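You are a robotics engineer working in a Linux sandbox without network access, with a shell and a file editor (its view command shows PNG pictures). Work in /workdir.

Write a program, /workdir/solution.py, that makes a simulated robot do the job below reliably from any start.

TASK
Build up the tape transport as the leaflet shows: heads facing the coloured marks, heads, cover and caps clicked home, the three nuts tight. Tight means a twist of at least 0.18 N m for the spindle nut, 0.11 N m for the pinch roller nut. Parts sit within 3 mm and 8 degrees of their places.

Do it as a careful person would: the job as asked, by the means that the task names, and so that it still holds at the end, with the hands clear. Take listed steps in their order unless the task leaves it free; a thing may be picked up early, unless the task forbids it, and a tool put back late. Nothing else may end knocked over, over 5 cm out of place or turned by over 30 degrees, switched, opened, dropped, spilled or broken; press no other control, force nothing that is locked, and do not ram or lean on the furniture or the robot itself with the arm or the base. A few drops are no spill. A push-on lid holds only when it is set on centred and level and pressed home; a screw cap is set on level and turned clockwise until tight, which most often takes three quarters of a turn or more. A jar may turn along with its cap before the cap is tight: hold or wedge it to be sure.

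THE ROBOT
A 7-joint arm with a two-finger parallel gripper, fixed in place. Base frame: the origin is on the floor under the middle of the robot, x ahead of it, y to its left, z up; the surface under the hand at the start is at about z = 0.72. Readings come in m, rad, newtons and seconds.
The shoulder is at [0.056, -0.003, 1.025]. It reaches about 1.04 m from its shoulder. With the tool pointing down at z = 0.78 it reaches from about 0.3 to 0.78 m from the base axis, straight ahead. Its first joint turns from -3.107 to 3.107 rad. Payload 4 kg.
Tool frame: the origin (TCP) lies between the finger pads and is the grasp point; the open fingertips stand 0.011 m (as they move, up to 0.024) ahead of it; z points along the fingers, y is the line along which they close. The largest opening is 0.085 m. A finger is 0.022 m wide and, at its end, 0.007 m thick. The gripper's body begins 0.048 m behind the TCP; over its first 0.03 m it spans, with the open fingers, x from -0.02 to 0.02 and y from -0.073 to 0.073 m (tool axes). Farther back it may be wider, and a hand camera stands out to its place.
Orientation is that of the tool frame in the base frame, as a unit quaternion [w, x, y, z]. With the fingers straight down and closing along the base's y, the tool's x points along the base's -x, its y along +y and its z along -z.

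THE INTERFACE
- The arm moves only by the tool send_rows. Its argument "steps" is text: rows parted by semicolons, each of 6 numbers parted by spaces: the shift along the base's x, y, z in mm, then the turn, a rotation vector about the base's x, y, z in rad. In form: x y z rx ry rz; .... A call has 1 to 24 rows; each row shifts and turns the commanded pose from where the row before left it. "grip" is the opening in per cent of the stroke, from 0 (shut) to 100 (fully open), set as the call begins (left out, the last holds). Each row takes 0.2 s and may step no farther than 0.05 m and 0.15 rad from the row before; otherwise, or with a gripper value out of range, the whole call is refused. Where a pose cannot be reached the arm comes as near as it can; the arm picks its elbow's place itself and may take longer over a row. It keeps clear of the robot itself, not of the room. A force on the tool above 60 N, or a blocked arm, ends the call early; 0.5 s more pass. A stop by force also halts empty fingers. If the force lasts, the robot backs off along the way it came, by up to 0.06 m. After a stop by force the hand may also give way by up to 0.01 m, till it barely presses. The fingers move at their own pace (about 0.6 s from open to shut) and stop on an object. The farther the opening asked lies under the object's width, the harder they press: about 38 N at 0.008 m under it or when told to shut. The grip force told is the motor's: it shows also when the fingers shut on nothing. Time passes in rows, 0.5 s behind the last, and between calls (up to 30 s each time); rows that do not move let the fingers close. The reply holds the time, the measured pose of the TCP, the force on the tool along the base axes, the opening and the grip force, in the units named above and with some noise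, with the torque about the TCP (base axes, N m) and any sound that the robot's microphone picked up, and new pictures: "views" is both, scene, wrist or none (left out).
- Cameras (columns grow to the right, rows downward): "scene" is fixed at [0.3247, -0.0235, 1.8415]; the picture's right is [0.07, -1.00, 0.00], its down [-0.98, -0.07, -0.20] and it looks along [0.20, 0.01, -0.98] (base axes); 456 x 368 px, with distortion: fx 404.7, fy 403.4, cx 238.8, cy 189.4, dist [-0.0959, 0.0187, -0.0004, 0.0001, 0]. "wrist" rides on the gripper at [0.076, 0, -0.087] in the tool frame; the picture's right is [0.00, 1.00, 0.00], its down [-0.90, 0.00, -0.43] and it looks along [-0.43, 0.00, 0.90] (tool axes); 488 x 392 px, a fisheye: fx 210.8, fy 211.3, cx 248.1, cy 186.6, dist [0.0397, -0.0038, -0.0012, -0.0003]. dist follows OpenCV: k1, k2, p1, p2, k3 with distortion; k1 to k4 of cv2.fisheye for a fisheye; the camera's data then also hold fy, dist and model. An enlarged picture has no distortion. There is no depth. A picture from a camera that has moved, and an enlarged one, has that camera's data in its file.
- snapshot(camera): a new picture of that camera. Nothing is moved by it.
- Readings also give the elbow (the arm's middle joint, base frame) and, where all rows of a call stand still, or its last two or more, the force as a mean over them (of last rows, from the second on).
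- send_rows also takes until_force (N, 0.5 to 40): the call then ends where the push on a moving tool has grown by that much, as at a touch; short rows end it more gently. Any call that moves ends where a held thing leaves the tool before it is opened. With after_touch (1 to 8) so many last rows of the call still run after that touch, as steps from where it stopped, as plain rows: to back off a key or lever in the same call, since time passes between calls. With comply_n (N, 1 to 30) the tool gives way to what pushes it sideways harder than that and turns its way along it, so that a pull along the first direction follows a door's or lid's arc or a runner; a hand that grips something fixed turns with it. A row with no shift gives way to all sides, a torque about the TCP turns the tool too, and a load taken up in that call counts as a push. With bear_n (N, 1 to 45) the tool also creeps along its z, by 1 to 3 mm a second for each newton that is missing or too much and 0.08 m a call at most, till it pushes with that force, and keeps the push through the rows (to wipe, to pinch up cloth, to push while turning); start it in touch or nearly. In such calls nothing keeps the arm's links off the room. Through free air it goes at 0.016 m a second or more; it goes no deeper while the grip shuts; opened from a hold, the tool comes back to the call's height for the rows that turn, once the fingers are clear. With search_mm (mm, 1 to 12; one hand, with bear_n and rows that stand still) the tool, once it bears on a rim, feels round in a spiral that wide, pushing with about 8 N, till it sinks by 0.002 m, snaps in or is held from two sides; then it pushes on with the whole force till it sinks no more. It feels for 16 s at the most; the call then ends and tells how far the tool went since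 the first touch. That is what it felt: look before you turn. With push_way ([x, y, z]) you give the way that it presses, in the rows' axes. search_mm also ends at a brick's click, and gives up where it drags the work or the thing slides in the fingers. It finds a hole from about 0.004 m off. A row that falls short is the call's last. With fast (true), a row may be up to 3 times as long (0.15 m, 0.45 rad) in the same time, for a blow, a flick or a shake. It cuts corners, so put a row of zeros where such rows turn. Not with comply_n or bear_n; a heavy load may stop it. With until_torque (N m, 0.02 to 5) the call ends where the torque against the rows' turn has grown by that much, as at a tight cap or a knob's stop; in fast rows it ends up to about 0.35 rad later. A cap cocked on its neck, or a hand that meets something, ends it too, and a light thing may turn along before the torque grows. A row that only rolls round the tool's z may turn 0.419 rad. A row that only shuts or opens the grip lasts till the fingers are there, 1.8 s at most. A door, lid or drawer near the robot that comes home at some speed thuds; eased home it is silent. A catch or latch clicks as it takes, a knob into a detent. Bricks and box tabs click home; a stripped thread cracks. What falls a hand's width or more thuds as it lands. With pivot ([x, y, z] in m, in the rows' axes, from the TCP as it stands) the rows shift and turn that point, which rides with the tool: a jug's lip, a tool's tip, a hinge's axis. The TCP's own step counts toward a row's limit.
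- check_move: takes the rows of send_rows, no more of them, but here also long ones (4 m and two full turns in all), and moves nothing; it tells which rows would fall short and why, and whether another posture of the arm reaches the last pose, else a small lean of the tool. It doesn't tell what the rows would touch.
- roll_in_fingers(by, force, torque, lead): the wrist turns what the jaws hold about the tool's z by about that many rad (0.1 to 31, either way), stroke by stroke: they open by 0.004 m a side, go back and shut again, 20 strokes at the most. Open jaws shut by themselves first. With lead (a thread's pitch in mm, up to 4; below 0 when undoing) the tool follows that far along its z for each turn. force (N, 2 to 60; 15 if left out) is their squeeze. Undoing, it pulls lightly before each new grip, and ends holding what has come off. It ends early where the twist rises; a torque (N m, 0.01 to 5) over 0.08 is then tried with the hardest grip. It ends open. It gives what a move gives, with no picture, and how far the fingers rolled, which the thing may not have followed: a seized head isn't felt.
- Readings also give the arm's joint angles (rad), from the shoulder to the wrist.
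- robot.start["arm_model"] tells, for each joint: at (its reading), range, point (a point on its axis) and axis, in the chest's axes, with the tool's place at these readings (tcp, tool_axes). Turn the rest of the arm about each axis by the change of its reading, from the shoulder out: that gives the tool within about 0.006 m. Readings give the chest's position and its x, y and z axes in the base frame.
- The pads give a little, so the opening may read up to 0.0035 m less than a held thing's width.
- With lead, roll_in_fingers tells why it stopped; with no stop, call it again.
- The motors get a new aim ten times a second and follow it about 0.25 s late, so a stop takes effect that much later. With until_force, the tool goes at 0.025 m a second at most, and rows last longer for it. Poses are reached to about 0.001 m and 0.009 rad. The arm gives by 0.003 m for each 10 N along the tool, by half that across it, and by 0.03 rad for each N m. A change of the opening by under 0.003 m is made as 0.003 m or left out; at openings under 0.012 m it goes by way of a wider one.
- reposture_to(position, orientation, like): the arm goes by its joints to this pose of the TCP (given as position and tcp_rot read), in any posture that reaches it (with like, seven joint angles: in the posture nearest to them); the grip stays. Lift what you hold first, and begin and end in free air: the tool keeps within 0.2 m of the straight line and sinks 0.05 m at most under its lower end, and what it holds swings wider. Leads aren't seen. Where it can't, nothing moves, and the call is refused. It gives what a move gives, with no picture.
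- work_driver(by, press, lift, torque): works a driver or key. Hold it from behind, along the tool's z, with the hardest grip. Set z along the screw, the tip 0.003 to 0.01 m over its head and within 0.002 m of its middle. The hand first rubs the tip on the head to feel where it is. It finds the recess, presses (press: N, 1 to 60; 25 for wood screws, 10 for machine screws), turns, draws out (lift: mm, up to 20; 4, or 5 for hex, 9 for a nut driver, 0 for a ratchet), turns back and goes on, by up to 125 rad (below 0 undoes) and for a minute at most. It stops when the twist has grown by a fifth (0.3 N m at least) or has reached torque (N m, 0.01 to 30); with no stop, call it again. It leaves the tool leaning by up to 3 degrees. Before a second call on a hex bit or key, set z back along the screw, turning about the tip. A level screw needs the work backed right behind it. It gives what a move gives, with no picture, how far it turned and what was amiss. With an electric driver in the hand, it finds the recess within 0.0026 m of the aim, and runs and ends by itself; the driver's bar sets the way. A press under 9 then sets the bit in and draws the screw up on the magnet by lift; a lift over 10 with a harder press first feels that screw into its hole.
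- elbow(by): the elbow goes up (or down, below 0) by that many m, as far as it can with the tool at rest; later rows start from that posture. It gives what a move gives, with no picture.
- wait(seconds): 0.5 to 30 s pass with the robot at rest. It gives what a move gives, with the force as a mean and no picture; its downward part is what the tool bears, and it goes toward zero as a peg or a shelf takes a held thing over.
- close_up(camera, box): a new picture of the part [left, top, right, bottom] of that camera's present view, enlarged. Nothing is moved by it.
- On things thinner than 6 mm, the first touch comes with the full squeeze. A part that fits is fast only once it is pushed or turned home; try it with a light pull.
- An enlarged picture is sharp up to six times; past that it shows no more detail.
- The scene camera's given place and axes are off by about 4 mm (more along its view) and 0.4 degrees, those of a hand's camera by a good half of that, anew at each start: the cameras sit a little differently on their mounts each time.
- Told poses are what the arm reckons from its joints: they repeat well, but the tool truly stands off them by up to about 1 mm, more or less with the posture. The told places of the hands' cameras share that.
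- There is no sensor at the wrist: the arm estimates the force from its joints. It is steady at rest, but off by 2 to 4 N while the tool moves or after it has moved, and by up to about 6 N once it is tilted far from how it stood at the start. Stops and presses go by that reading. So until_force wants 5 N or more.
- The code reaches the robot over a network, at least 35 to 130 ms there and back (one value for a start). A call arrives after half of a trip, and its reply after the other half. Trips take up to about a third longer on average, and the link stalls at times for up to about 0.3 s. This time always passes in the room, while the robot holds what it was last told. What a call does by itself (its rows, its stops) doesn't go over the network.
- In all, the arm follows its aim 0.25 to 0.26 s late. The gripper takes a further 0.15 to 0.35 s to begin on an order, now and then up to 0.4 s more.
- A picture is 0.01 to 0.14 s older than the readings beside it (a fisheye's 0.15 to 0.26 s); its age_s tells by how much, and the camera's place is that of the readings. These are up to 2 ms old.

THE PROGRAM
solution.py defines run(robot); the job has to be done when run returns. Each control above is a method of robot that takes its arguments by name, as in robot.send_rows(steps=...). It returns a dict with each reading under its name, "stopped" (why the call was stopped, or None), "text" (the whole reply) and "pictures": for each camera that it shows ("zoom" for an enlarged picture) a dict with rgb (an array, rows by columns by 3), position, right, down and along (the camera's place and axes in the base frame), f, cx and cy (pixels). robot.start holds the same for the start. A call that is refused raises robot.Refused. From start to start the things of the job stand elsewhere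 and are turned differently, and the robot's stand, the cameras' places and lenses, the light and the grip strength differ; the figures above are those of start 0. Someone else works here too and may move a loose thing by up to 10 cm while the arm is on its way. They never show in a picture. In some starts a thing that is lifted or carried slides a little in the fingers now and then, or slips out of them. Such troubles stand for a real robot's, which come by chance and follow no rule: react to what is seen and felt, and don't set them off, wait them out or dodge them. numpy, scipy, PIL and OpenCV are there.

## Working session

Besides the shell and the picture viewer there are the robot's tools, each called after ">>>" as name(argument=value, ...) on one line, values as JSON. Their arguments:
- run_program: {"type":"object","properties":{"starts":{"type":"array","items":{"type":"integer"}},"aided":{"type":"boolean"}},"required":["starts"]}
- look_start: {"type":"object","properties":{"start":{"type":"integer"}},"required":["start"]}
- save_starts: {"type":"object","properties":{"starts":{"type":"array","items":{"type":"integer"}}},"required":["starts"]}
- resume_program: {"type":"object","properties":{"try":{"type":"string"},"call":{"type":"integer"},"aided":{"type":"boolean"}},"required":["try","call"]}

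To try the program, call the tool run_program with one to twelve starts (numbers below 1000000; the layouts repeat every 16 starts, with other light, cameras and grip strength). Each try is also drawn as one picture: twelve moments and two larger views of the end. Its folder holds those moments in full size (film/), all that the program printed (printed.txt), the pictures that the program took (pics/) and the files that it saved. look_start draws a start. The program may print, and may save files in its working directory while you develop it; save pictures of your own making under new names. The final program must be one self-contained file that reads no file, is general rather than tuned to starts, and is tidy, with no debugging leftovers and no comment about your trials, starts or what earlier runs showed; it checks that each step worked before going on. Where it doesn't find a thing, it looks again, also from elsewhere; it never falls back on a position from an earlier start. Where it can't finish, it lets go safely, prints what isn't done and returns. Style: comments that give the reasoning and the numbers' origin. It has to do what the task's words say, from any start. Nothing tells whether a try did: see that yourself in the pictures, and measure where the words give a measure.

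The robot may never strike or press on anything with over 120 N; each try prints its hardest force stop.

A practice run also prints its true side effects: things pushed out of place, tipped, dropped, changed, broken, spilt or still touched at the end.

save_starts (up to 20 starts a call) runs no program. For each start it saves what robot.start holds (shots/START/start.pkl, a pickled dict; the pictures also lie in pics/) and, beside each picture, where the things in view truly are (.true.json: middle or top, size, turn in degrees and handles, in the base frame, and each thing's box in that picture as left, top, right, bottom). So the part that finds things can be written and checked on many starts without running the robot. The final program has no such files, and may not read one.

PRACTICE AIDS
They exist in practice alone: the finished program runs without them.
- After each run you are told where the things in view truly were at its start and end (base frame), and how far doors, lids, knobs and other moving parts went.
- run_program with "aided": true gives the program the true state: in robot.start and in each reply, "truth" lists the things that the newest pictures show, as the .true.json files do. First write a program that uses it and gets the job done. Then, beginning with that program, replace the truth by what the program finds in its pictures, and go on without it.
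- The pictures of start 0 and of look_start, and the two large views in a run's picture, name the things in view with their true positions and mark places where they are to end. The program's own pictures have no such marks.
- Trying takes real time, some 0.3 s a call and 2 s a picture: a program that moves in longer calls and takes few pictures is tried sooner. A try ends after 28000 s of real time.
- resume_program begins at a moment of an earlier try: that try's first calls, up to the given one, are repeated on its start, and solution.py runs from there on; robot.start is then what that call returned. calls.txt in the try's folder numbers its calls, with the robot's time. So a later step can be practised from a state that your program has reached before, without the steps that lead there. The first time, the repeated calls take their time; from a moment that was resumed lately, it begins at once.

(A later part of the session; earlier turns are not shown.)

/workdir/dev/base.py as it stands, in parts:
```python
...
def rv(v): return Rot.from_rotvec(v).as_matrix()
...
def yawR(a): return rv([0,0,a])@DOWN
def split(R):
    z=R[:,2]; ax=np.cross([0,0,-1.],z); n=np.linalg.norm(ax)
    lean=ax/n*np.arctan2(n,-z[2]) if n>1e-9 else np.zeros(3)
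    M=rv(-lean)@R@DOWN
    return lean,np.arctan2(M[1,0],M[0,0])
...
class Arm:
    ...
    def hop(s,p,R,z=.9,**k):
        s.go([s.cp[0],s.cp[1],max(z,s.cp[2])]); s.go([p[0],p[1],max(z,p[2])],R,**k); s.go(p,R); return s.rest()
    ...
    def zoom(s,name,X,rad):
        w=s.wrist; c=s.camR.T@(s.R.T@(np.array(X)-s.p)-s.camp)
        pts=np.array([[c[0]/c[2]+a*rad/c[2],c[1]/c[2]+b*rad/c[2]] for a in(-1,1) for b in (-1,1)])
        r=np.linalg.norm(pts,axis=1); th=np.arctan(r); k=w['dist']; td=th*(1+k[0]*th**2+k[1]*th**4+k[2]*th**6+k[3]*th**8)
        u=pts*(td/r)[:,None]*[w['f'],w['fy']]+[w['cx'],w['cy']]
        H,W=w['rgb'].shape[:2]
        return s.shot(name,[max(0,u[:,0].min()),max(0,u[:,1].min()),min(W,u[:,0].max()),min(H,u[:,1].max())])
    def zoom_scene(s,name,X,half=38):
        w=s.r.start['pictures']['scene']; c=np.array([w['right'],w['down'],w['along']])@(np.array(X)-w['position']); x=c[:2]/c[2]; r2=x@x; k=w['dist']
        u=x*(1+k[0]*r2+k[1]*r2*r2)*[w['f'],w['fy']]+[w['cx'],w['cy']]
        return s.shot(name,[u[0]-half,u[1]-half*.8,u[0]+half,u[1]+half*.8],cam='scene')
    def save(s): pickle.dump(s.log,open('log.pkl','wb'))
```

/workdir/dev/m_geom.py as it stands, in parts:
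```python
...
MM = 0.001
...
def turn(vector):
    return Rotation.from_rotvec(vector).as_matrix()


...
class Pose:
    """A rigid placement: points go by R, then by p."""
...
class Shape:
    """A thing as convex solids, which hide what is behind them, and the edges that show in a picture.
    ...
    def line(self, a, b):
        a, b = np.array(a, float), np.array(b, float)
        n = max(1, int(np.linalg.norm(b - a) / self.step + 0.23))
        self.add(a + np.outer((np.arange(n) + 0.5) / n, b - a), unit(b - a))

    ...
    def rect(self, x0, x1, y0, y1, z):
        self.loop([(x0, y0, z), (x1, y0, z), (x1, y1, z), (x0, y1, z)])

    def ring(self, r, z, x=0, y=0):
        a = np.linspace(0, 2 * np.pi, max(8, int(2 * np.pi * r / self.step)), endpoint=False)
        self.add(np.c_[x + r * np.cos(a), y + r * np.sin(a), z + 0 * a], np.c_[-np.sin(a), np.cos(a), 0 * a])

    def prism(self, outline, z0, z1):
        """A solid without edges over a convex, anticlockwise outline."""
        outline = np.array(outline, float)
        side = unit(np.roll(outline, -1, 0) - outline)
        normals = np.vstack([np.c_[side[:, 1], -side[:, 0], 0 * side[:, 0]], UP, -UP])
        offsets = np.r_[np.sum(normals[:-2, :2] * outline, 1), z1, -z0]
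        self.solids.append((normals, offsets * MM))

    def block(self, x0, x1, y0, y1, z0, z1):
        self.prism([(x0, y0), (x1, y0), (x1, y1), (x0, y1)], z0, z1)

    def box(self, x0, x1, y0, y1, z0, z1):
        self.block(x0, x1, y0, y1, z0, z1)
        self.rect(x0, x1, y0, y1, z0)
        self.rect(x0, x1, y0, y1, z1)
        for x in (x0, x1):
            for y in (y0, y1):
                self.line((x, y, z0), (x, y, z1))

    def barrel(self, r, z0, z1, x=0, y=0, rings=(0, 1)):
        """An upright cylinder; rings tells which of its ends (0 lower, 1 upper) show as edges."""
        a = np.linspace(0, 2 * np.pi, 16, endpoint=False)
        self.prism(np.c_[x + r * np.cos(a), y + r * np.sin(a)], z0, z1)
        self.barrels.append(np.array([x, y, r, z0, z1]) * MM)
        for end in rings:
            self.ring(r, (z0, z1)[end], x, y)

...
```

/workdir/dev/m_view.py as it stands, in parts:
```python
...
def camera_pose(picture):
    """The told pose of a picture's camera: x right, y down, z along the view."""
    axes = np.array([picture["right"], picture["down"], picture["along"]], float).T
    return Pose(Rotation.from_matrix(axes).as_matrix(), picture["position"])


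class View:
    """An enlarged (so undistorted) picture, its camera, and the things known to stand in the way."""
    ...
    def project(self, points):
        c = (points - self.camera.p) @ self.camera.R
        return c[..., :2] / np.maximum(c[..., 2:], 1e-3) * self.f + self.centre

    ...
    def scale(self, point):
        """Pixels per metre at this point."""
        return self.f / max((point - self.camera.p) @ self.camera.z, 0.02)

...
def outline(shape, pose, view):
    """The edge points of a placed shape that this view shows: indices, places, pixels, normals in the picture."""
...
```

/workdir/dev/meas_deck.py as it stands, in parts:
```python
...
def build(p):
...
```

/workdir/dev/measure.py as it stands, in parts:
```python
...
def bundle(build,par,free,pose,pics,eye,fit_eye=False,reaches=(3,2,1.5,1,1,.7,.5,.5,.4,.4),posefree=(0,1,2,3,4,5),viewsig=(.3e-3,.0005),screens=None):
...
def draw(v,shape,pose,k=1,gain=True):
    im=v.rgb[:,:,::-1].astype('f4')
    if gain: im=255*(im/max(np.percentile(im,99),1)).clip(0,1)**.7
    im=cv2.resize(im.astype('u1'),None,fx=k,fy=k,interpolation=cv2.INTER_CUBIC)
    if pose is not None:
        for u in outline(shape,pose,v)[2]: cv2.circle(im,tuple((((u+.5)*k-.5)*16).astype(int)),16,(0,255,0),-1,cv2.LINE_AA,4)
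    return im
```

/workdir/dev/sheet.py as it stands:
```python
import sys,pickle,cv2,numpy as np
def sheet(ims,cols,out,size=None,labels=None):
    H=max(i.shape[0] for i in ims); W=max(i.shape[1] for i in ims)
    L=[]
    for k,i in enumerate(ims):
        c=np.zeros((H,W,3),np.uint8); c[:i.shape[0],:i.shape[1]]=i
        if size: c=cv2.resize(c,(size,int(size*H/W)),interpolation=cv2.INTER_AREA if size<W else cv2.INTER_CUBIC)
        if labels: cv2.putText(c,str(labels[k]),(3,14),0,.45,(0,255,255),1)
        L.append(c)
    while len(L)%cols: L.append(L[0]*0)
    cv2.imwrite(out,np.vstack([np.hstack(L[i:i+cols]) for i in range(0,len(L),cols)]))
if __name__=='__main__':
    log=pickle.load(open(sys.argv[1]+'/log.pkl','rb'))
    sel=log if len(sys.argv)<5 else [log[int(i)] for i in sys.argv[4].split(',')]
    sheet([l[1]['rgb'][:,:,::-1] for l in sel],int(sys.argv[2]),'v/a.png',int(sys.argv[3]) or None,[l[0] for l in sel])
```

View /workdir/v/a.png

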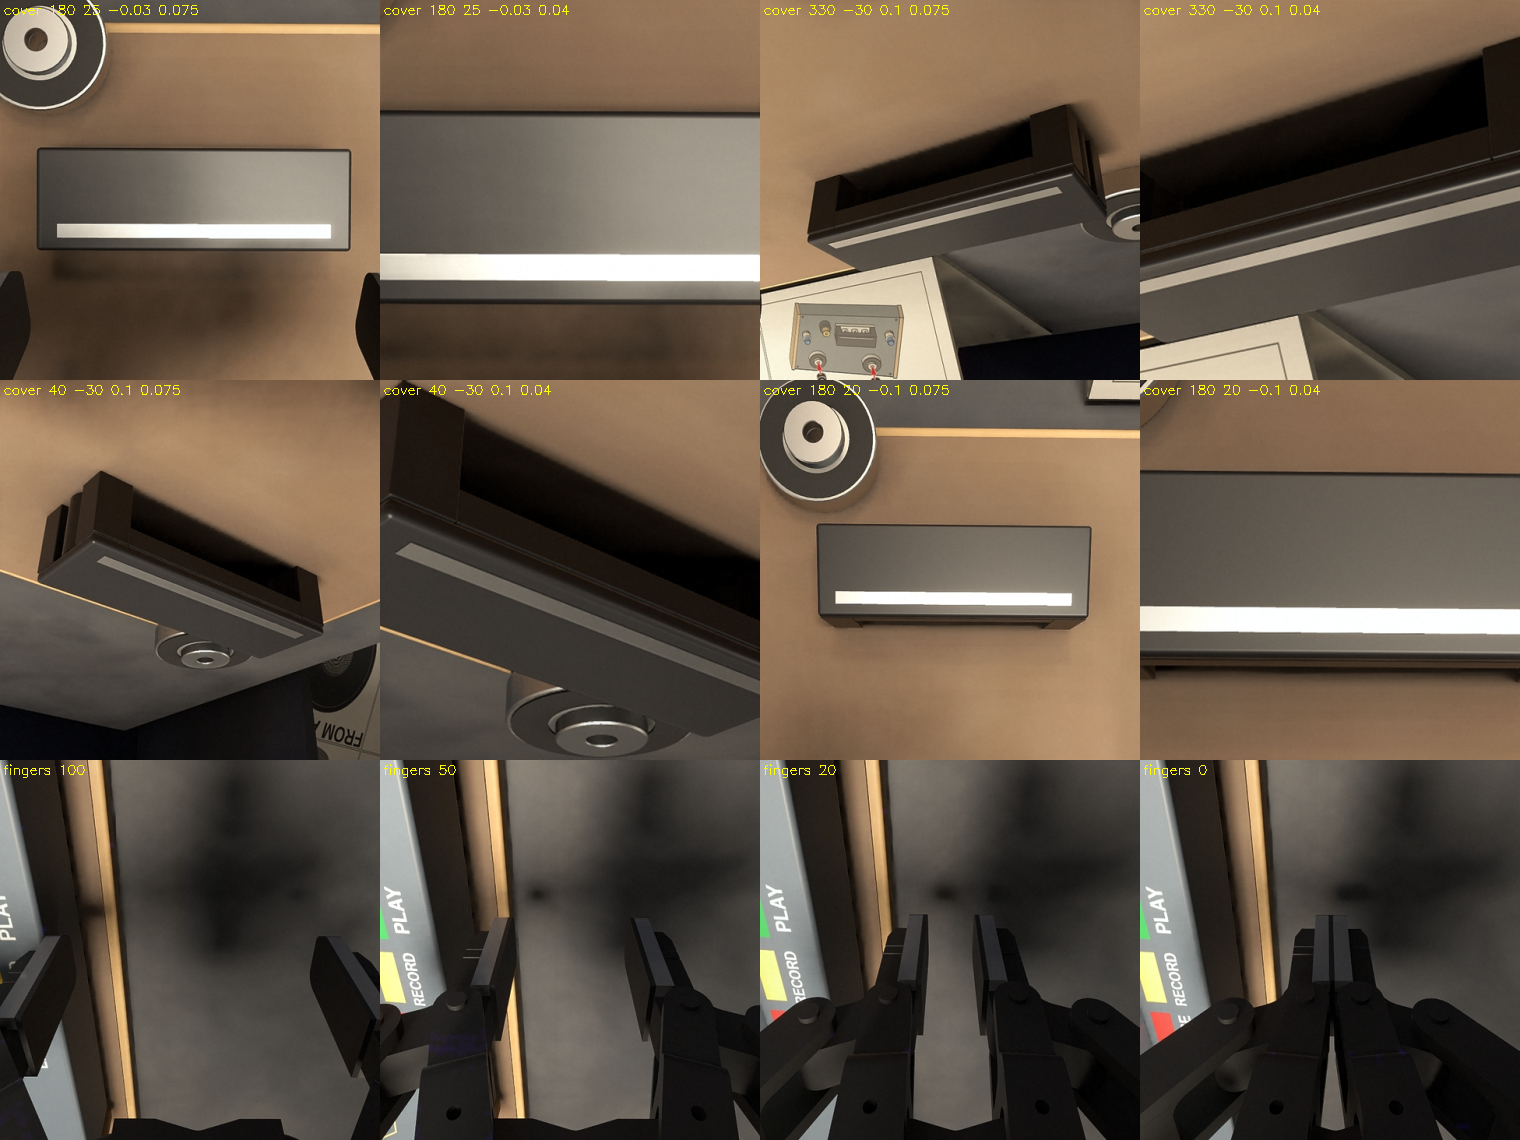

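```bash
cd /workdir/dev; cat > meas_parts.py <<'E'
exec(open('meas_deck.py').read().split('pics=')[0])
par,_,eye2=pickle.load(open('deck2.pkl','rb')); eye2[6]=0
pics=[l[1] for l in L if 'deck' in l[0]]
_,pose,eye,_=bundle(build,par,[],Pose(np.eye(3),[.623,.04,.7725]),pics,np.zeros(7),fit_eye=1,reaches=(4,3,2,1,.7,.5),posefree=(0,1,3,4,5))
pickle.dump((eye,eye2),open('eyes.pkl','wb'))
E
python3 meas_parts.py | cut -c1-250; cat > meas_parts2.py <<'E'
from measure import *
eye,eye2=pickle.load(open('eyes.pkl','rb'))
L=pickle.load(open('/workdir/runs/005_start0/log.pkl','rb')); L2=pickle.load(open('/workdir/runs/006_start2/log.pkl','rb'))
ims=[]
def run(name,build,par,pose,idx,show,L=L,eye=eye,posefree=(0,1,2),fix=()):
    print(name); pics=[L[i][1] for i in idx]
    _,pose,_,_=bundle(build,par,[],pose,pics,eye,reaches=(2,2,1.5,1),posefree=posefree)
    par,pose,_,views=bundle(build,par,[k for k in par if k not in fix],pose,pics,eye,reaches=(1.5,1.5,1,1,.7,.5,.5),posefree=posefree)
    for i in show: ims.append(draw(views[i],build(par),pose))
def head(p):
    s=Shape(1.5); s.box(p['f'],p['b'],-p['w'],p['w'],0,p['h']); s.box(-p['tx'],p['tx'],-p['ty'],p['ty'],-p['tz'],0)
    a=np.radians(np.linspace(-90,90,11)); arc=[(p['f']-p['st']-p['bulge']*np.cos(t),-p['fw']*np.sin(t)) for t in a]
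    s.prism([(p['f'],p['fw'])]+arc+[(p['f'],-p['fw'])],p['z0'],p['z1'])
    for z in (p['z0'],p['z1']):
        for u,v in zip(arc[:-1],arc[1:]): s.line((*u,z),(*v,z))
    return s
R=turn([0,0,np.radians(-79+180)])@np.array([[1,0,0],[0,0,1],[0,-1,0.]])@np.eye(3)
# tab points to +x (approx), face to -y
t=np.radians(-4); Z=np.array([-np.cos(t),-np.sin(t),0]); X=np.array([-np.sin(t),np.cos(t),0]); R=np.array([X,np.cross(Z,X),Z]).T
run('head',head,dict(f=-8,b=10,w=9,h=21.5,tx=2.8,ty=5.8,tz=7,st=1,bulge=4,fw=8.8,z0=.5,z1=21),Pose(R,[.677,-.161,.7415]),range(0,5),(0,1,3,4),posefree=(0,1,2,5))
def guide(p):
    s=Shape(1.5); s.barrel(p['r'],0,p['a']); s.barrel(p['ri'],p['a'],p['h']-p['a'],rings=()); s.barrel(p['r'],p['h']-p['a'],p['h']); s.ring(p['b1'],p['h']); s.ring(p['b2'],p['h']-1); return s
run('guide',guide,dict(r=12.5,a=2.5,ri=10.5,h=16,b1=4.4,b2=3.4),Pose(p=[.678,-.303,.7325]),range(6,10),(0,3))
def pinch(p):
    s=Shape(1.5); s.barrel(p['r'],0,p['h']); s.ring(p['rb'],p['hb']); s.ring(p['b1'],p['hb']); return s
run('pinch',pinch,dict(r=17,h=15,rb=8,hb=16,b1=4.4),Pose(p=[.646,-.252,.7325]),range(10,15),(0,4))
def nut(p):
    s=Shape(1.5); s.barrel(p['r'],0,p['h']-.5,rings=(0,)); s.ring(p['rt'],p['h']); s.ring(p['b1'],p['h']); return s
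run('pnut',nut,dict(r=11.4,h=13,rt=11,b1=3.5),Pose(p=[.530,-.311,.7325]),range(15,21),(0,4))
run('snut',nut,dict(r=14,h=13,rt=13.5,b1=4.5),Pose(p=[.422,.380,.7205]),range(38,45),(0,4))
def cap(p):
    s=Shape(1.5); s.barrel(p['r'],0,p['h1']); s.ring(p['rt'],p['h']); return s
run('cap',cap,dict(r=9,h=12,rt=7.5,h1=10.5),Pose(p=[.43,-.213,.7205]),range(21,28),(0,4))
def reel(p):
    s=Shape(2); s.barrel(p['r'],0,p['h1']); s.ring(p['ro'],p['h2']); s.ring(p['ri'],p['h2']); s.barrel(p['rh'],p['h1'],p['h'],rings=(1,)); s.ring(p['b1'],p['h']); return s
run('reel',reel,dict(r=27,h1=10,h2=10.4,ro=26,ri=15,rh=13,h=16,b1=4.6),Pose(p=[.648,.327,.7325]),range(34,38),(0,3))
def cover(p):
    s=Shape(3); s.block(-p['w'],p['w'],-p['l'],p['l'],p['lip'],p['h']); s.rect(-p['w'],p['w'],-p['l'],p['l'],p['h']-.5); s.rect(p['s0'],p['s1'],-p['sl'],p['sl'],p['h'])
    s.line((-p['w2'],-p['pi'],p['lip']),(-p['w2'],p['pi'],p['lip']))
    for k in (-1,1):
        y=sorted((k*p['pi'],k*p['po'])); s.box(-p['w2'],-p['w2']+p['pd'],y[0],y[1],0,p['h']-3)
    return s
run('cover',cover,dict(w=19,l=58,h=28.5,lip=18,s0=-15,s1=-10,sl=50,w2=19,pi=44,po=58,pd=10),Pose(p=[.698,.365,.7325]),range(70,78),(0,2,4,6),L2,eye2,(0,1,2,5))
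def pad(p):
    s=Shape(2)
    for k in (-1,1):
        y=sorted((k*p['i'],k*(p['i']+p['t']))); s.block(-p['x'],p['x'],y[0],y[1],p['tip']-37.5,p['tip'])
        s.line((p['x'],k*p['i'],p['tip']-30),(p['x'],k*p['i'],p['tip'])); s.line((-p['x'],k*p['i'],p['tip']-30),(-p['x'],k*p['i'],p['tip']));  s.line((-p['x'],k*p['i'],p['tip']),(p['x'],k*p['i'],p['tip'])); s.line((p['x'],y[0],p['tip']),(p['x'],y[1],p['tip']))
    return s
for i in range(78,83):
    w=L2[i][6]*1000; tip=11+np.sqrt(57.5**2-(w/2-5.7)**2)-44; print(w,tip,L2[i][2])
    run('pad',pad,dict(i=w/2,t=7,x=11,tip=tip),Pose(L2[i][3],L2[i][2]),[i],(0,) if i in(79,81) else (),L2,eye2,())
sheet(ims,5,'/workdir/v/a.png',390)
E
python3 meas_parts2.py | grep -v '^$' | awk '/med res/{c++; if(c%2==1) next} {print}' | cut -c1-150
```

```text
med res mm 0.212 pose [0.6231 0.0397 0.7725] [0.07 0.03 0.02] dv rms [0.14 0.15 0.29 0.3  0.35 0.38]
eye [np.float64(-0.00073), np.float64(-0.00039), np.float64(-0.00173), np.float64(-0.00105), np.float64(-0.00112), np.float64(0.00245), np.float64(0.0)] [0.07 0.06 0.06 0.18 0.29 0.48 0.  ]

head
med res mm 0.095 pose [ 0.6777 -0.1624  0.7416] [-70.7  -67.03  67.03] dv rms [0.15 0.16 0.1  0.07 0.06 0.02]
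f=-7.90, b=10.85, w=8.60, h=21.71, tx=2.93, ty=5.62, tz=6.89, st=0.36?, bulge=3.72?, fw=8.62?, z0=0.46, z1=21.53?
guide
med res mm 0.033 pose [ 0.6783 -0.3032  0.7325] [-0.  0.  0.] dv rms [0.14 0.06 0.07 0.04 0.06 0.02]
r=12.52, a=2.99, ri=11.03?, h=16.00?, b1=4.29, b2=3.40?
pinch
med res mm 0.059 pose [ 0.6462 -0.2523  0.7331] [-0.  0.  0.] dv rms [0.09 0.18 0.1  0.1  0.05 0.02]
r=16.94, h=13.64?, rb=8.02, hb=14.70?, b1=4.35
pnut
med res mm 0.081 pose [ 0.5302 -0.3113  0.7325] [ 0.  0. -0.] dv rms [0.11 0.1  0.09 0.07 0.06 0.03]
r=11.49, h=12.93, rt=10.97, b1=3.51
snut
med res mm 0.074 pose [0.4219 0.3798 0.7211] [ 0.  0. -0.] dv rms [0.19 0.17 0.13 0.1  0.07 0.08]
r=14.06, h=11.99, rt=14.00, b1=4.35
cap
med res mm 0.043 pose [ 0.4303 -0.2135  0.7208] [0. 0. 0.] dv rms [0.07 0.11 0.05 0.06 0.04 0.02]
r=8.98, h=11.82, rt=7.50, h1=10.24
reel
med res mm 0.181 pose [0.6479 0.3267 0.7316] [ 0. -0.  0.] dv rms [0.08 0.07 0.31 0.18 0.07 0.02]
r=26.56, h1=10.69?, h2=11.27?, ro=26.26, ri=14.74, rh=12.97, h=16.41?, b1=4.28
cover
med res mm 0.049 pose [0.6981 0.3647 0.7326] [-0.    0.    0.03] dv rms [0.05 0.07 0.09 0.06 0.04 0.05]
w=19.00, l=57.64?, h=29.01, lip=17.76, s0=-13.94, s1=-8.81, sl=50.01?, w2=18.86, pi=43.92, po=57.86, pd=11.14?
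84.8 11.264658588991743 [0.4185 0.1015 0.7778]
pad
med res mm 0.034 pose [0.4185 0.1015 0.7778] [ 127.3  -126.94   -0.18] dv rms [0. 0. 0. 0. 0. 0.]
i=42.53?, t=7.00?, x=10.95, tip=10.98?
59.2 19.297609888024517 [0.4196 0.1    0.7764]
pad
med res mm 0.029 pose [0.4196 0.1    0.7764] [-124.72  124.37   -5.47] dv rms [0. 0. 0. 0. 0. 0.]
i=29.74?, t=7.00?, x=10.95?, tip=19.66?
42.4 22.37147279962852 [0.4197 0.0997 0.7792]
pad
med res mm 0.038 pose [0.4197 0.0997 0.7792] [-124.73  124.55   -4.94] dv rms [0. 0. 0. 0. 0. 0.]
i=21.27, t=7.00?, x=10.96?, tip=22.59?
30.4 23.70978751503131 [0.4201 0.0999 0.7802]
pad
med res mm 0.135 pose [0.4201 0.0999 0.7802] [-124.73  124.38   -4.94] dv rms [0. 0. 0. 0. 0. 0.]
i=15.09, t=7.00?, x=10.57?, tip=20.85?
17.2 24.42682300110289 [0.4201 0.1    0.7795]
pad
med res mm 0.064 pose [0.4201 0.1    0.7795] [-124.82  124.29   -4.94] dv rms [0. 0. 0. 0. 0. 0.]
i=8.67, t=7.00?, x=10.63?, tip=21.63?
```

View /workdir/v/a.png

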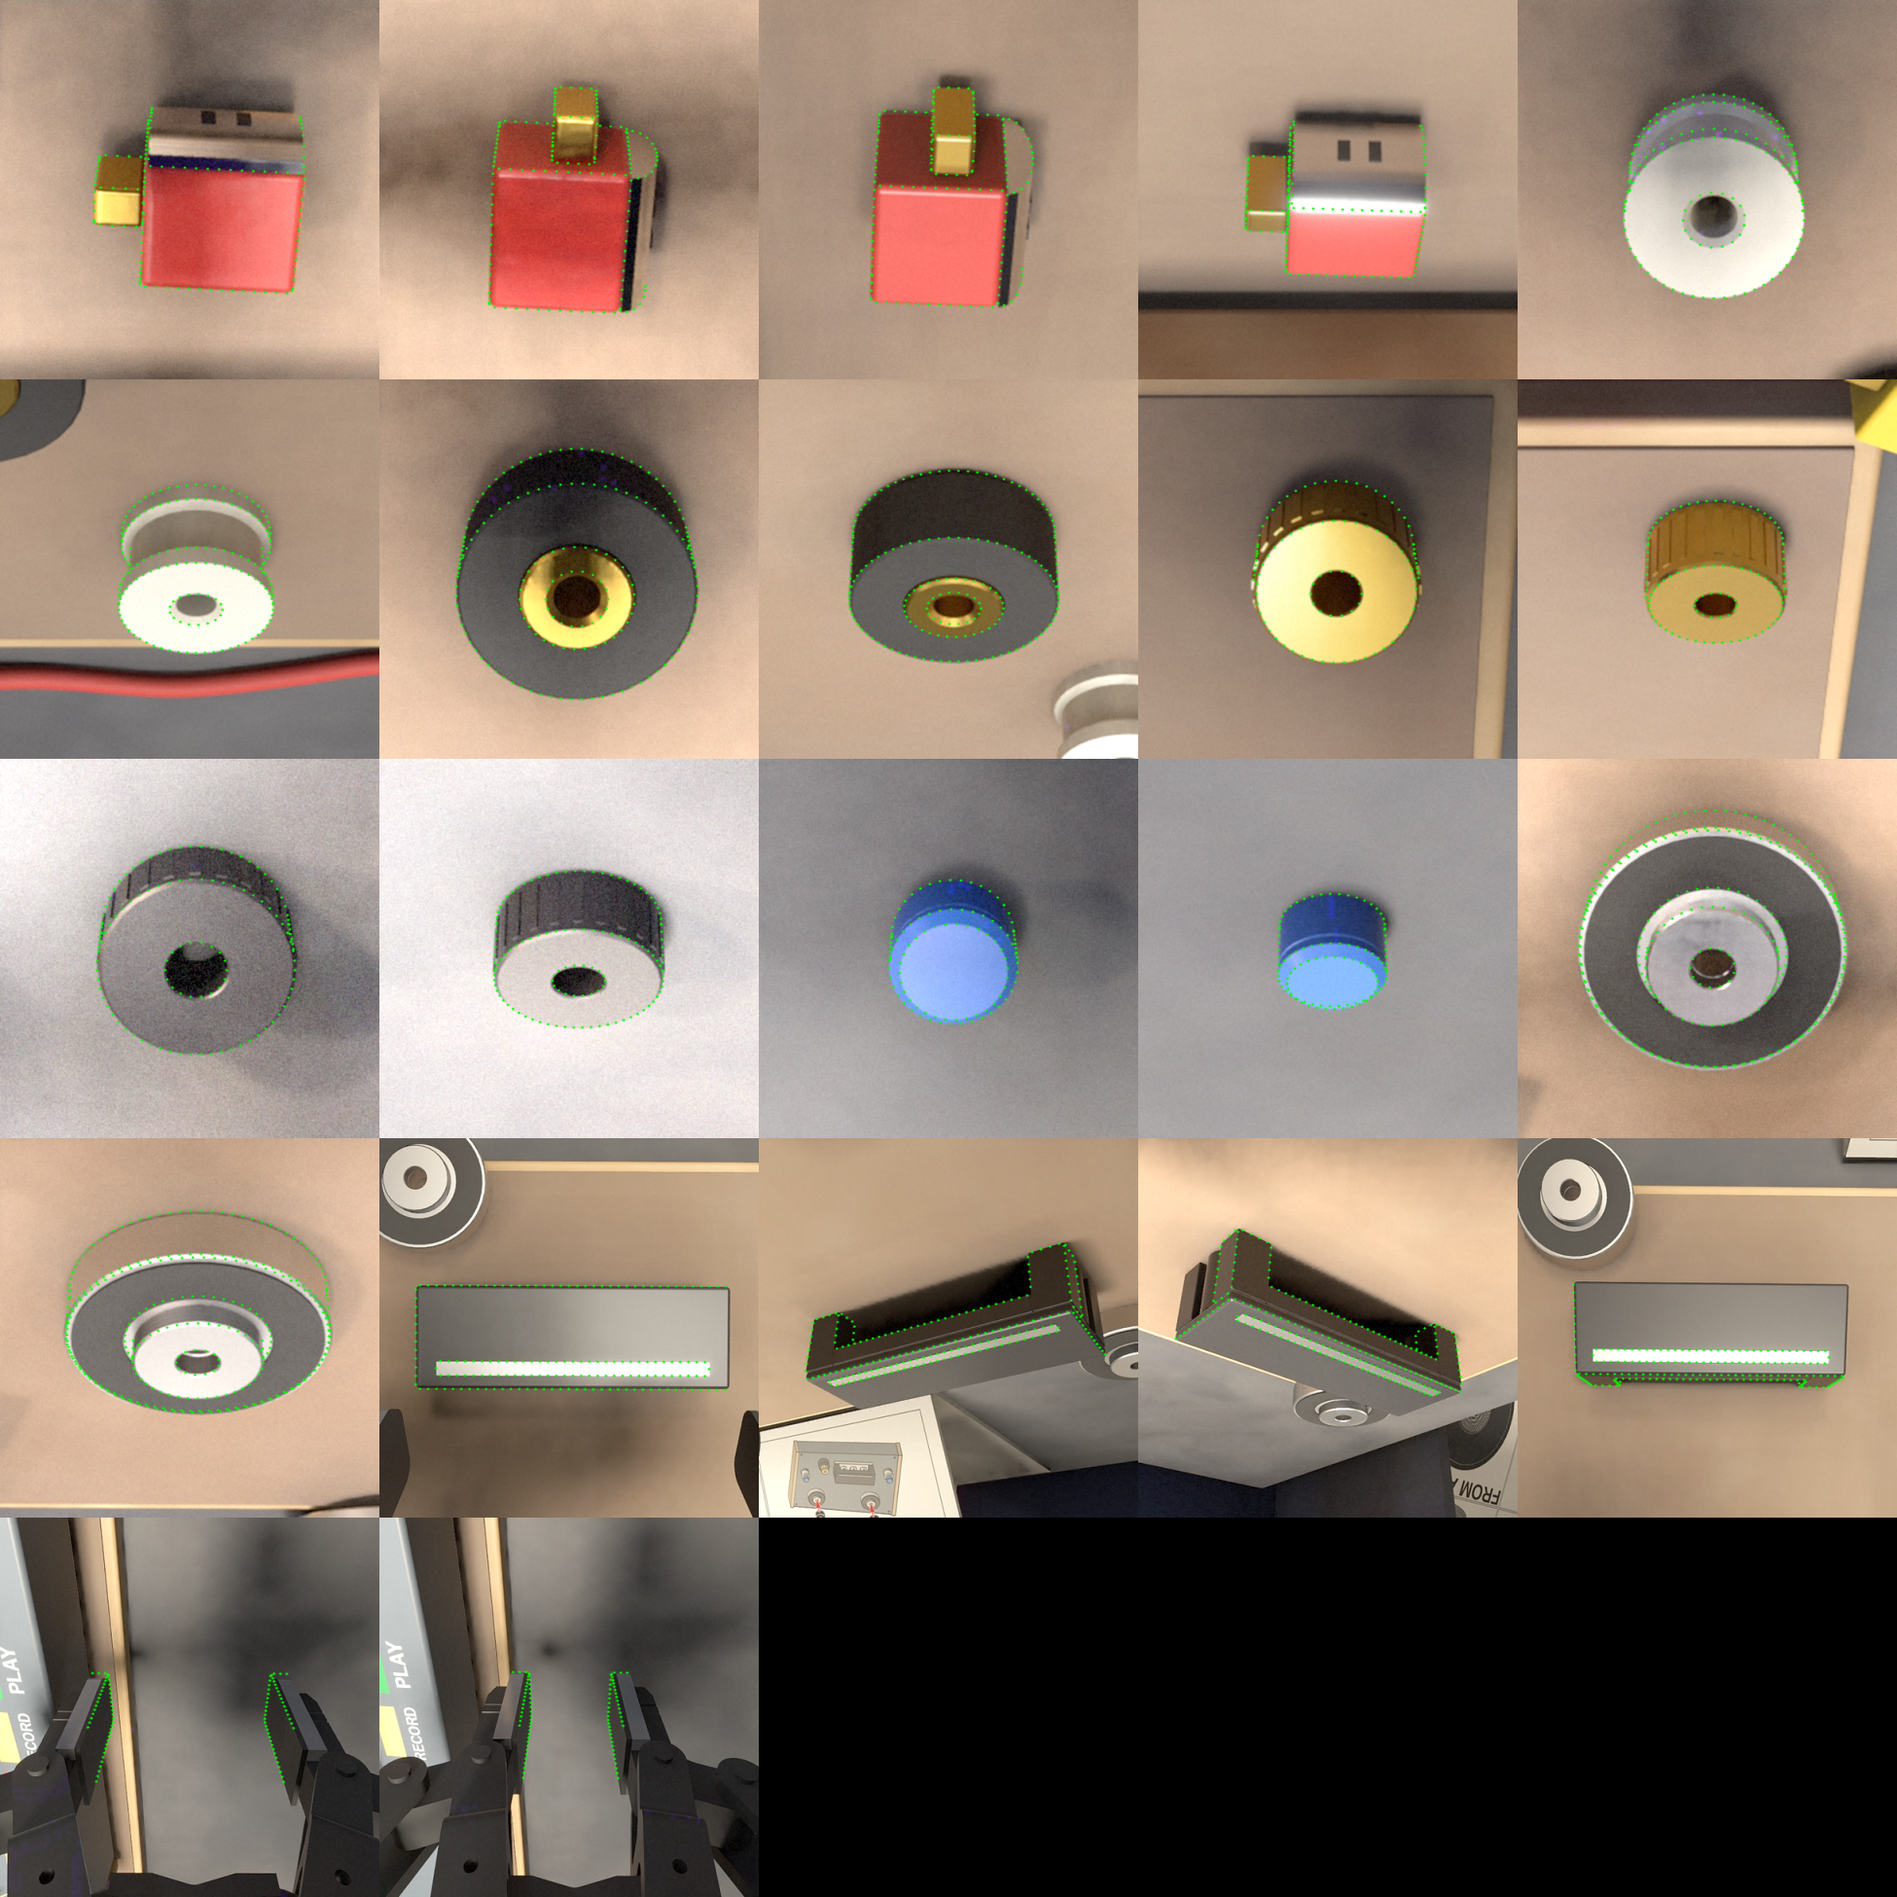

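```bash
cd /workdir
df -h . | tail -1; python3 -c "
import json,glob,collections
S=collections.defaultdict(set)
for f in glob.glob('shots/*/pics/*.true.json'):
    for t in json.load(open(f))['things']: S[t['name']].add(tuple(t['size']))
print(dict(S))
import pickle
print({tuple(pickle.load(open(f,'rb'))['chest position']) for f in glob.glob('shots/*/start.pkl')})
print([(p['f'],p['cx'],p['cy']) for p in (pickle.load(open(f,'rb'))['pictures']['wrist'] for f in glob.glob('shots/*/start.pkl'))][:6])
"
cat > solution.py <<'E'
import sys; sys.path.insert(0,'/workdir/dev')
from base import *
def run(robot):
    a=Arm(robot); a.verbose=False
    for yaw,g in ((np.radians(-48+90+180),40),(np.radians(-48+180),40),(np.radians(-48+180),100)):
        a.hop([.55,-.3,.95],yawR(yaw),grip=g)
        a.zoom_scene('g',a.p+[0,0,.1],70); a.zoom_scene('g',a.p+[0,0,.04],38)
    a.zoom_scene('leaf',[.88,.04,.85],100)
    a.hop([.55,.04,.95],yawR(np.pi)@rv([0,.6,0]))
    a.zoom('leaf',[.88,.04,.85],.2)
    a.hop([.55,-.3,.9],yawR(np.pi)@rv([0,.6,0]))
    a.zoom('leaf',[.88,.04,.85],.2)
    a.save()
E
```

```text
/dev/vda        252G  1.6G   80G   2% /
{'reel table': {(0.054, 0.054, 0.016)}, 'guide roller': {(0.025, 0.025, 0.016)}, 'pinch roller': {(0.034, 0.034, 0.016)}, 'erase head': {(0.018, 0.023, 0.029)}, 'record head': {(0.018, 0.023, 0.029)}, 'play head': {(0.018, 0.023, 0.029)}, 'head cover': {(0.116, 0.038, 0.029)}, 'spindle nut': {(0.028, 0.028, 0.013)}, 'roller cap': {(0.018, 0.018, 0.012)}, 'pinch roller nut': {(0.023, 0.023, 0.013)}, 'tape transport': {(0.32, 0.214, 0.071)}, 'brown work board': {(0.76, 0.32, 0.022)}, 'red synthesiser plug': {(0.014, 0.014, 0.076)}}
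{(-0.0, 0.0, 1.0247), (-0.0002, 0.0001, 1.0247), (0.0, -0.0001, 1.025), (0.0001, -0.0001, 1.0248), (0.0002, -0.0, 1.025), (-0.0001, 0.0, 1.0249), (0.0, 0.0, 1.0249), (-0.0, 0.0001, 1.0248), (0.0, -0.0001, 1.0249), (-0.0001, 0.0, 1.0248), (0.0, -0.0001, 1.0248), (-0.0001, -0.0001, 1.0247), (-0.0, 0.0002, 1.0249), (0.0001, 0.0001, 1.025), (-0.0001, -0.0001, 1.0248)}
[(210.8, 248.1, 186.6), (210.8, 248.1, 186.6), (210.8, 248.1, 186.6), (210.8, 248.1, 186.6), (210.8, 248.1, 186.6), (210.8, 248.1, 186.6)]
```

>>> run_program(starts=[6], aided=true)

```text
start 6: the program ran to its end; ended at 33 s after 29 calls; force stops 0; side effects: none; picture: runs/007_start6/film.png
truly, at the start (base frame, m): reel table middle [0.613, 0.268, 0.74], turned -90.0 degrees; guide roller middle [0.632, -0.249, 0.74], turned 170.0 degrees; reel table middle [0.616, 0.436, 0.735], turned 112.0 degrees; guide roller middle [0.72, -0.327, 0.74], turned 0.0 degrees; pinch roller middle [0.653, -0.332, 0.74], turned -116.0 degrees; erase head middle [0.763, -0.192, 0.741], turned -135.0 degrees; record head middle [0.75, -0.259, 0.741], turned -90.0 degrees; play head middle [0.618, -0.182, 0.741], turned 46.0 degrees; head cover middle [0.689, 0.279, 0.746], turned -81.0 degrees; spindle nut middle [0.414, 0.237, 0.727], turned 108.0 degrees; roller cap middle [0.485, -0.173, 0.738], turned 32.0 degrees; spindle nut middle [0.578, 0.36, 0.738], turned 102.0 degrees; roller cap middle [0.376, -0.251, 0.726], turned 87.0 degrees; pinch roller nut middle [0.521, -0.276, 0.738], turned 170.0 degrees; tape transport middle [0.573, 0.04, 0.767], turned -90.0 degrees; brown work board middle [0.613, 0.04, 0.731], turned -90.0 degrees
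truly, at the end (base frame, m): reel table middle [0.613, 0.268, 0.74], turned -90.0 degrees; guide roller middle [0.632, -0.249, 0.74], turned 170.0 degrees; guide roller middle [0.72, -0.327, 0.74], turned 0.0 degrees; pinch roller middle [0.653, -0.332, 0.74], turned -116.0 degrees; erase head middle [0.763, -0.192, 0.741], turned -135.0 degrees; record head middle [0.75, -0.259, 0.741], turned -90.0 degrees; play head middle [0.618, -0.182, 0.741], turned 46.0 degrees; head cover middle [0.689, 0.279, 0.746], turned -81.0 degrees; spindle nut middle [0.414, 0.237, 0.727], turned 108.0 degrees; roller cap middle [0.485, -0.173, 0.738], turned 32.0 degrees; roller cap middle [0.376, -0.251, 0.726], turned 87.0 degrees; pinch roller nut middle [0.521, -0.276, 0.738], turned 170.0 degrees; red synthesiser plug middle [0.491, -0.364, 0.727], turned -90.0 degrees; red synthesiser plug middle [0.491, -0.406, 0.727], turned -90.0 degrees; red synthesiser lead middle [0.63, -0.385, 0.723]; blue synthesiser plug middle [0.491, -0.448, 0.727], turned -90.0 degrees
```

```bash
cd /workdir/dev; cat > m_model.py <<'E'
from m_view import *


# ---------------------------------------------------------------- the kit
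# All sizes are in mm and were measured by fitting these outlines to close pictures.
# Deck frame: origin in the middle of its plate, x from the coloured marks to the reels, z up.

BLOCK_TOP = 8.0
SLOTS = {"erase head": (-56, 52), "record head": (-56, 22), "play head": (-56, -8)}
COVER_PLACE = (-56, 22)
GUIDE_POSTS = [(-50, 124), (-36, -126)]
PINCH_POST = (-74, -70)
SPINDLES = [(52, 82), (52, -82)]
COLLAR_TOP = 3.5
GUIDE_TOP, PINCH_TOP, SPINDLE_TOP, PIN_TOP = 27.5, 29.0, 31.0, 22.0
BOARD_LEVEL, DESK_LEVEL = -40.0, -52.0
HOLDER = (68, 106, -334, -194)


def deck_shape():
    s = Shape(2.5)
    s.block(-105, 105, -150, 150, BOARD_LEVEL, 0)
    s.rect(22.8, 37.2, -18.15, 18.15, 0)
    for side in (-1, 1):
        s.block(-107, 107, *sorted((side * 150, side * 160)), BOARD_LEVEL, 1)
        s.line((-105, side * 150.1, 0.9), (105, side * 150.1, 0.9))
        s.barrel(3, BLOCK_TOP, PIN_TOP - 1, -56, 22 + side * 50.5, rings=())
        s.ring(1.9, PIN_TOP, -56, 22 + side * 50.5)
    s.block(-76, -36, -36, 80, 0, BLOCK_TOP)
    s.rect(-76, -36, -36, 80, BLOCK_TOP)
    for x, y in SLOTS.values():
        s.rect(x - 3.25, x + 3.25, y - 6.25, y + 6.25, BLOCK_TOP)
        s.rect(-88.13, -79.87, y - 12.2, y + 12.2, 0)
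    for x, y in SPINDLES:
        s.ring(40.1, 0, x, y)
    posts = [(at, 8, 3, GUIDE_TOP) for at in GUIDE_POSTS] + [(at, 12, 4, SPINDLE_TOP) for at in SPINDLES]
    for at, collar, radius, top in posts + [(PINCH_POST, 9, 3, PINCH_TOP), ((-51, -70), 6, 3, 19.5)]:
        s.barrel(collar - 0.07, 0, 2.8, *at, rings=(0,))
        s.barrel(radius, 2.8, top - 1, *at, rings=())
        s.ring(radius - 1.05, top, *at)
    return s


def board_shape():
    """The work board with its slotted head rest, in the deck's frame."""
    s = Shape(6)
    s.block(-120, 200, -380, 380, DESK_LEVEL, BOARD_LEVEL)
    s.rect(-120, 200, -380, 380, BOARD_LEVEL)
    s.block(*HOLDER, BOARD_LEVEL, BOARD_LEVEL + 10)
    s.rect(*HOLDER, BOARD_LEVEL + 10)
    return s


def slab(*sides):
    s = Shape(8)
    s.box(*sides)
    return s


DECK, BOARD = deck_shape(), board_shape()
DESK = slab(-900, 900, -1500, 1500, DESK_LEVEL - 50, DESK_LEVEL)
LEAFLET = slab(0, 60, -190, 190, 0, 310)
LEAFLET_ON_DECK = Pose(turn([0, np.radians(35), 0]), np.array([215, 0, DESK_LEVEL]) * MM)


# ---------------------------------------------------------------- the hand

PAD_HALF, PAD_THICK, PAD_LENGTH = 11 * MM, 8 * MM, 37.5 * MM
STROKE = 0.085


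def tip_ahead(opening):
    """How far the fingertips stand ahead of the TCP: they swing on a link of 57.5 mm, 11 mm ahead when open."""
    return np.sqrt(0.0575 ** 2 - (opening / 2 - 0.0057) ** 2) - 0.033


def hand_balls(opening):
    """The hand as balls in the tool frame (x, y, z, radius), fine at the fingertips and coarse behind."""
    half, tip = opening / 2 / MM, tip_ahead(opening) / MM
    balls = []

    def bar(xs, a, b, radius, n):
        for x in xs:
            for y, z in np.linspace(a, b, n):
                balls.extend([(x, y, z, radius), (x, -y, z, radius)])

    for y in (half + 1, half + 4, half + 7):
        bar(np.linspace(-10, 10, 7), (y, tip - 1), (y, tip - 1), 1, 1)
    bar((-9, -3, 3, 9), (half + 2, tip - 4), (half + 2, tip - 36), 2, 9)
    bar((-9, -3, 3, 9), (half + 6, tip - 4), (half + 6, tip - 36), 2, 9)
    bar((-3, 3), (half + 8, tip - 22), (half + 25.5, tip - 51), 6, 6)
    bar((-13, 0, 13), (half + 7.5, tip - 44.5), (13.2, -77.5), 7, 7)
    knuckle = 0.8 * (1 - opening / STROKE)
    bar((0,), (half + 25.5, tip - 51), (30.6 + 31.5 * np.cos(knuckle) + 4.1 * np.sin(knuckle),
                                        -83.5 + 31.5 * np.sin(knuckle) - 4.1 * np.cos(knuckle)), 10, 6)
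    bar((0,), (20, -88), (45, -85), 20, 2)
    balls += [(0, 0, z, 45) for z in range(-115, -320, -25)]
    # The hand camera on its bracket, and the housing on the wrist above it.
    bar((82,), (10, -102), (10, -102), 22, 1)
    bar((55,), (8, -118), (8, -118), 18, 1)
    bar((70,), (22, -178), (22, -178), 30, 1)
    bar((-48,), (8, -118), (8, -118), 22, 1)
    return np.array(balls) * MM


def finger_shape(opening):
    """What the fingers hide from the hand's camera, in the tool frame."""
    s, half, tip = Shape(), opening / 2 / MM, tip_ahead(opening) / MM
    for side in (-1, 1):
        s.block(-11, 11, *sorted((side * (half + 0.5), side * (half + 8))), tip - 37.5, tip)
        s.block(-9, 9, *sorted((side * (half + 8), side * (half + 32))), tip - 60, tip - 15)
        s.block(-20, 20, *sorted((side * max(half - 14, 1), side * 73)), -85, tip - 39)
    s.block(-38, 38, -45, 45, -150, -66)
    return s
E
cat > t_hand.py <<'E'
from measure import *
from m_model import *
L=pickle.load(open('/workdir/runs/007_start6/log.pkl','rb'))
ims=[]; deck=Pose(p=[.573,.04,.7725])
for i,l in enumerate(L):
    v=View(l[1],camera_pose(l[1])); im=draw(v,None,None)
    if i<6:
        B=hand_balls(l[6]); P=Pose(l[3],l[2])(B[:,:3]); m=np.zeros(im.shape[:2],'u1')
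        for p,r in zip(P,B[:,3]): cv2.circle(m,tuple(v.project(p).astype(int)),int(r*v.scale(p)),1,-1)
        cv2.drawContours(im,cv2.findContours(m,cv2.RETR_LIST,cv2.CHAIN_APPROX_NONE)[0],-1,(0,255,0),1)
    else:
        for s,p in ((LEAFLET,deck*LEAFLET_ON_DECK),(BOARD,deck),(DECK,deck)):
            for u in outline(s,p,v)[2]: cv2.circle(im,tuple(u.round().astype(int)),1,(0,255,0),-1)
    ims.append(im)
sheet(ims,3,'/workdir/v/a.png')
E
python3 t_hand.py
```

```text
(no output)
```

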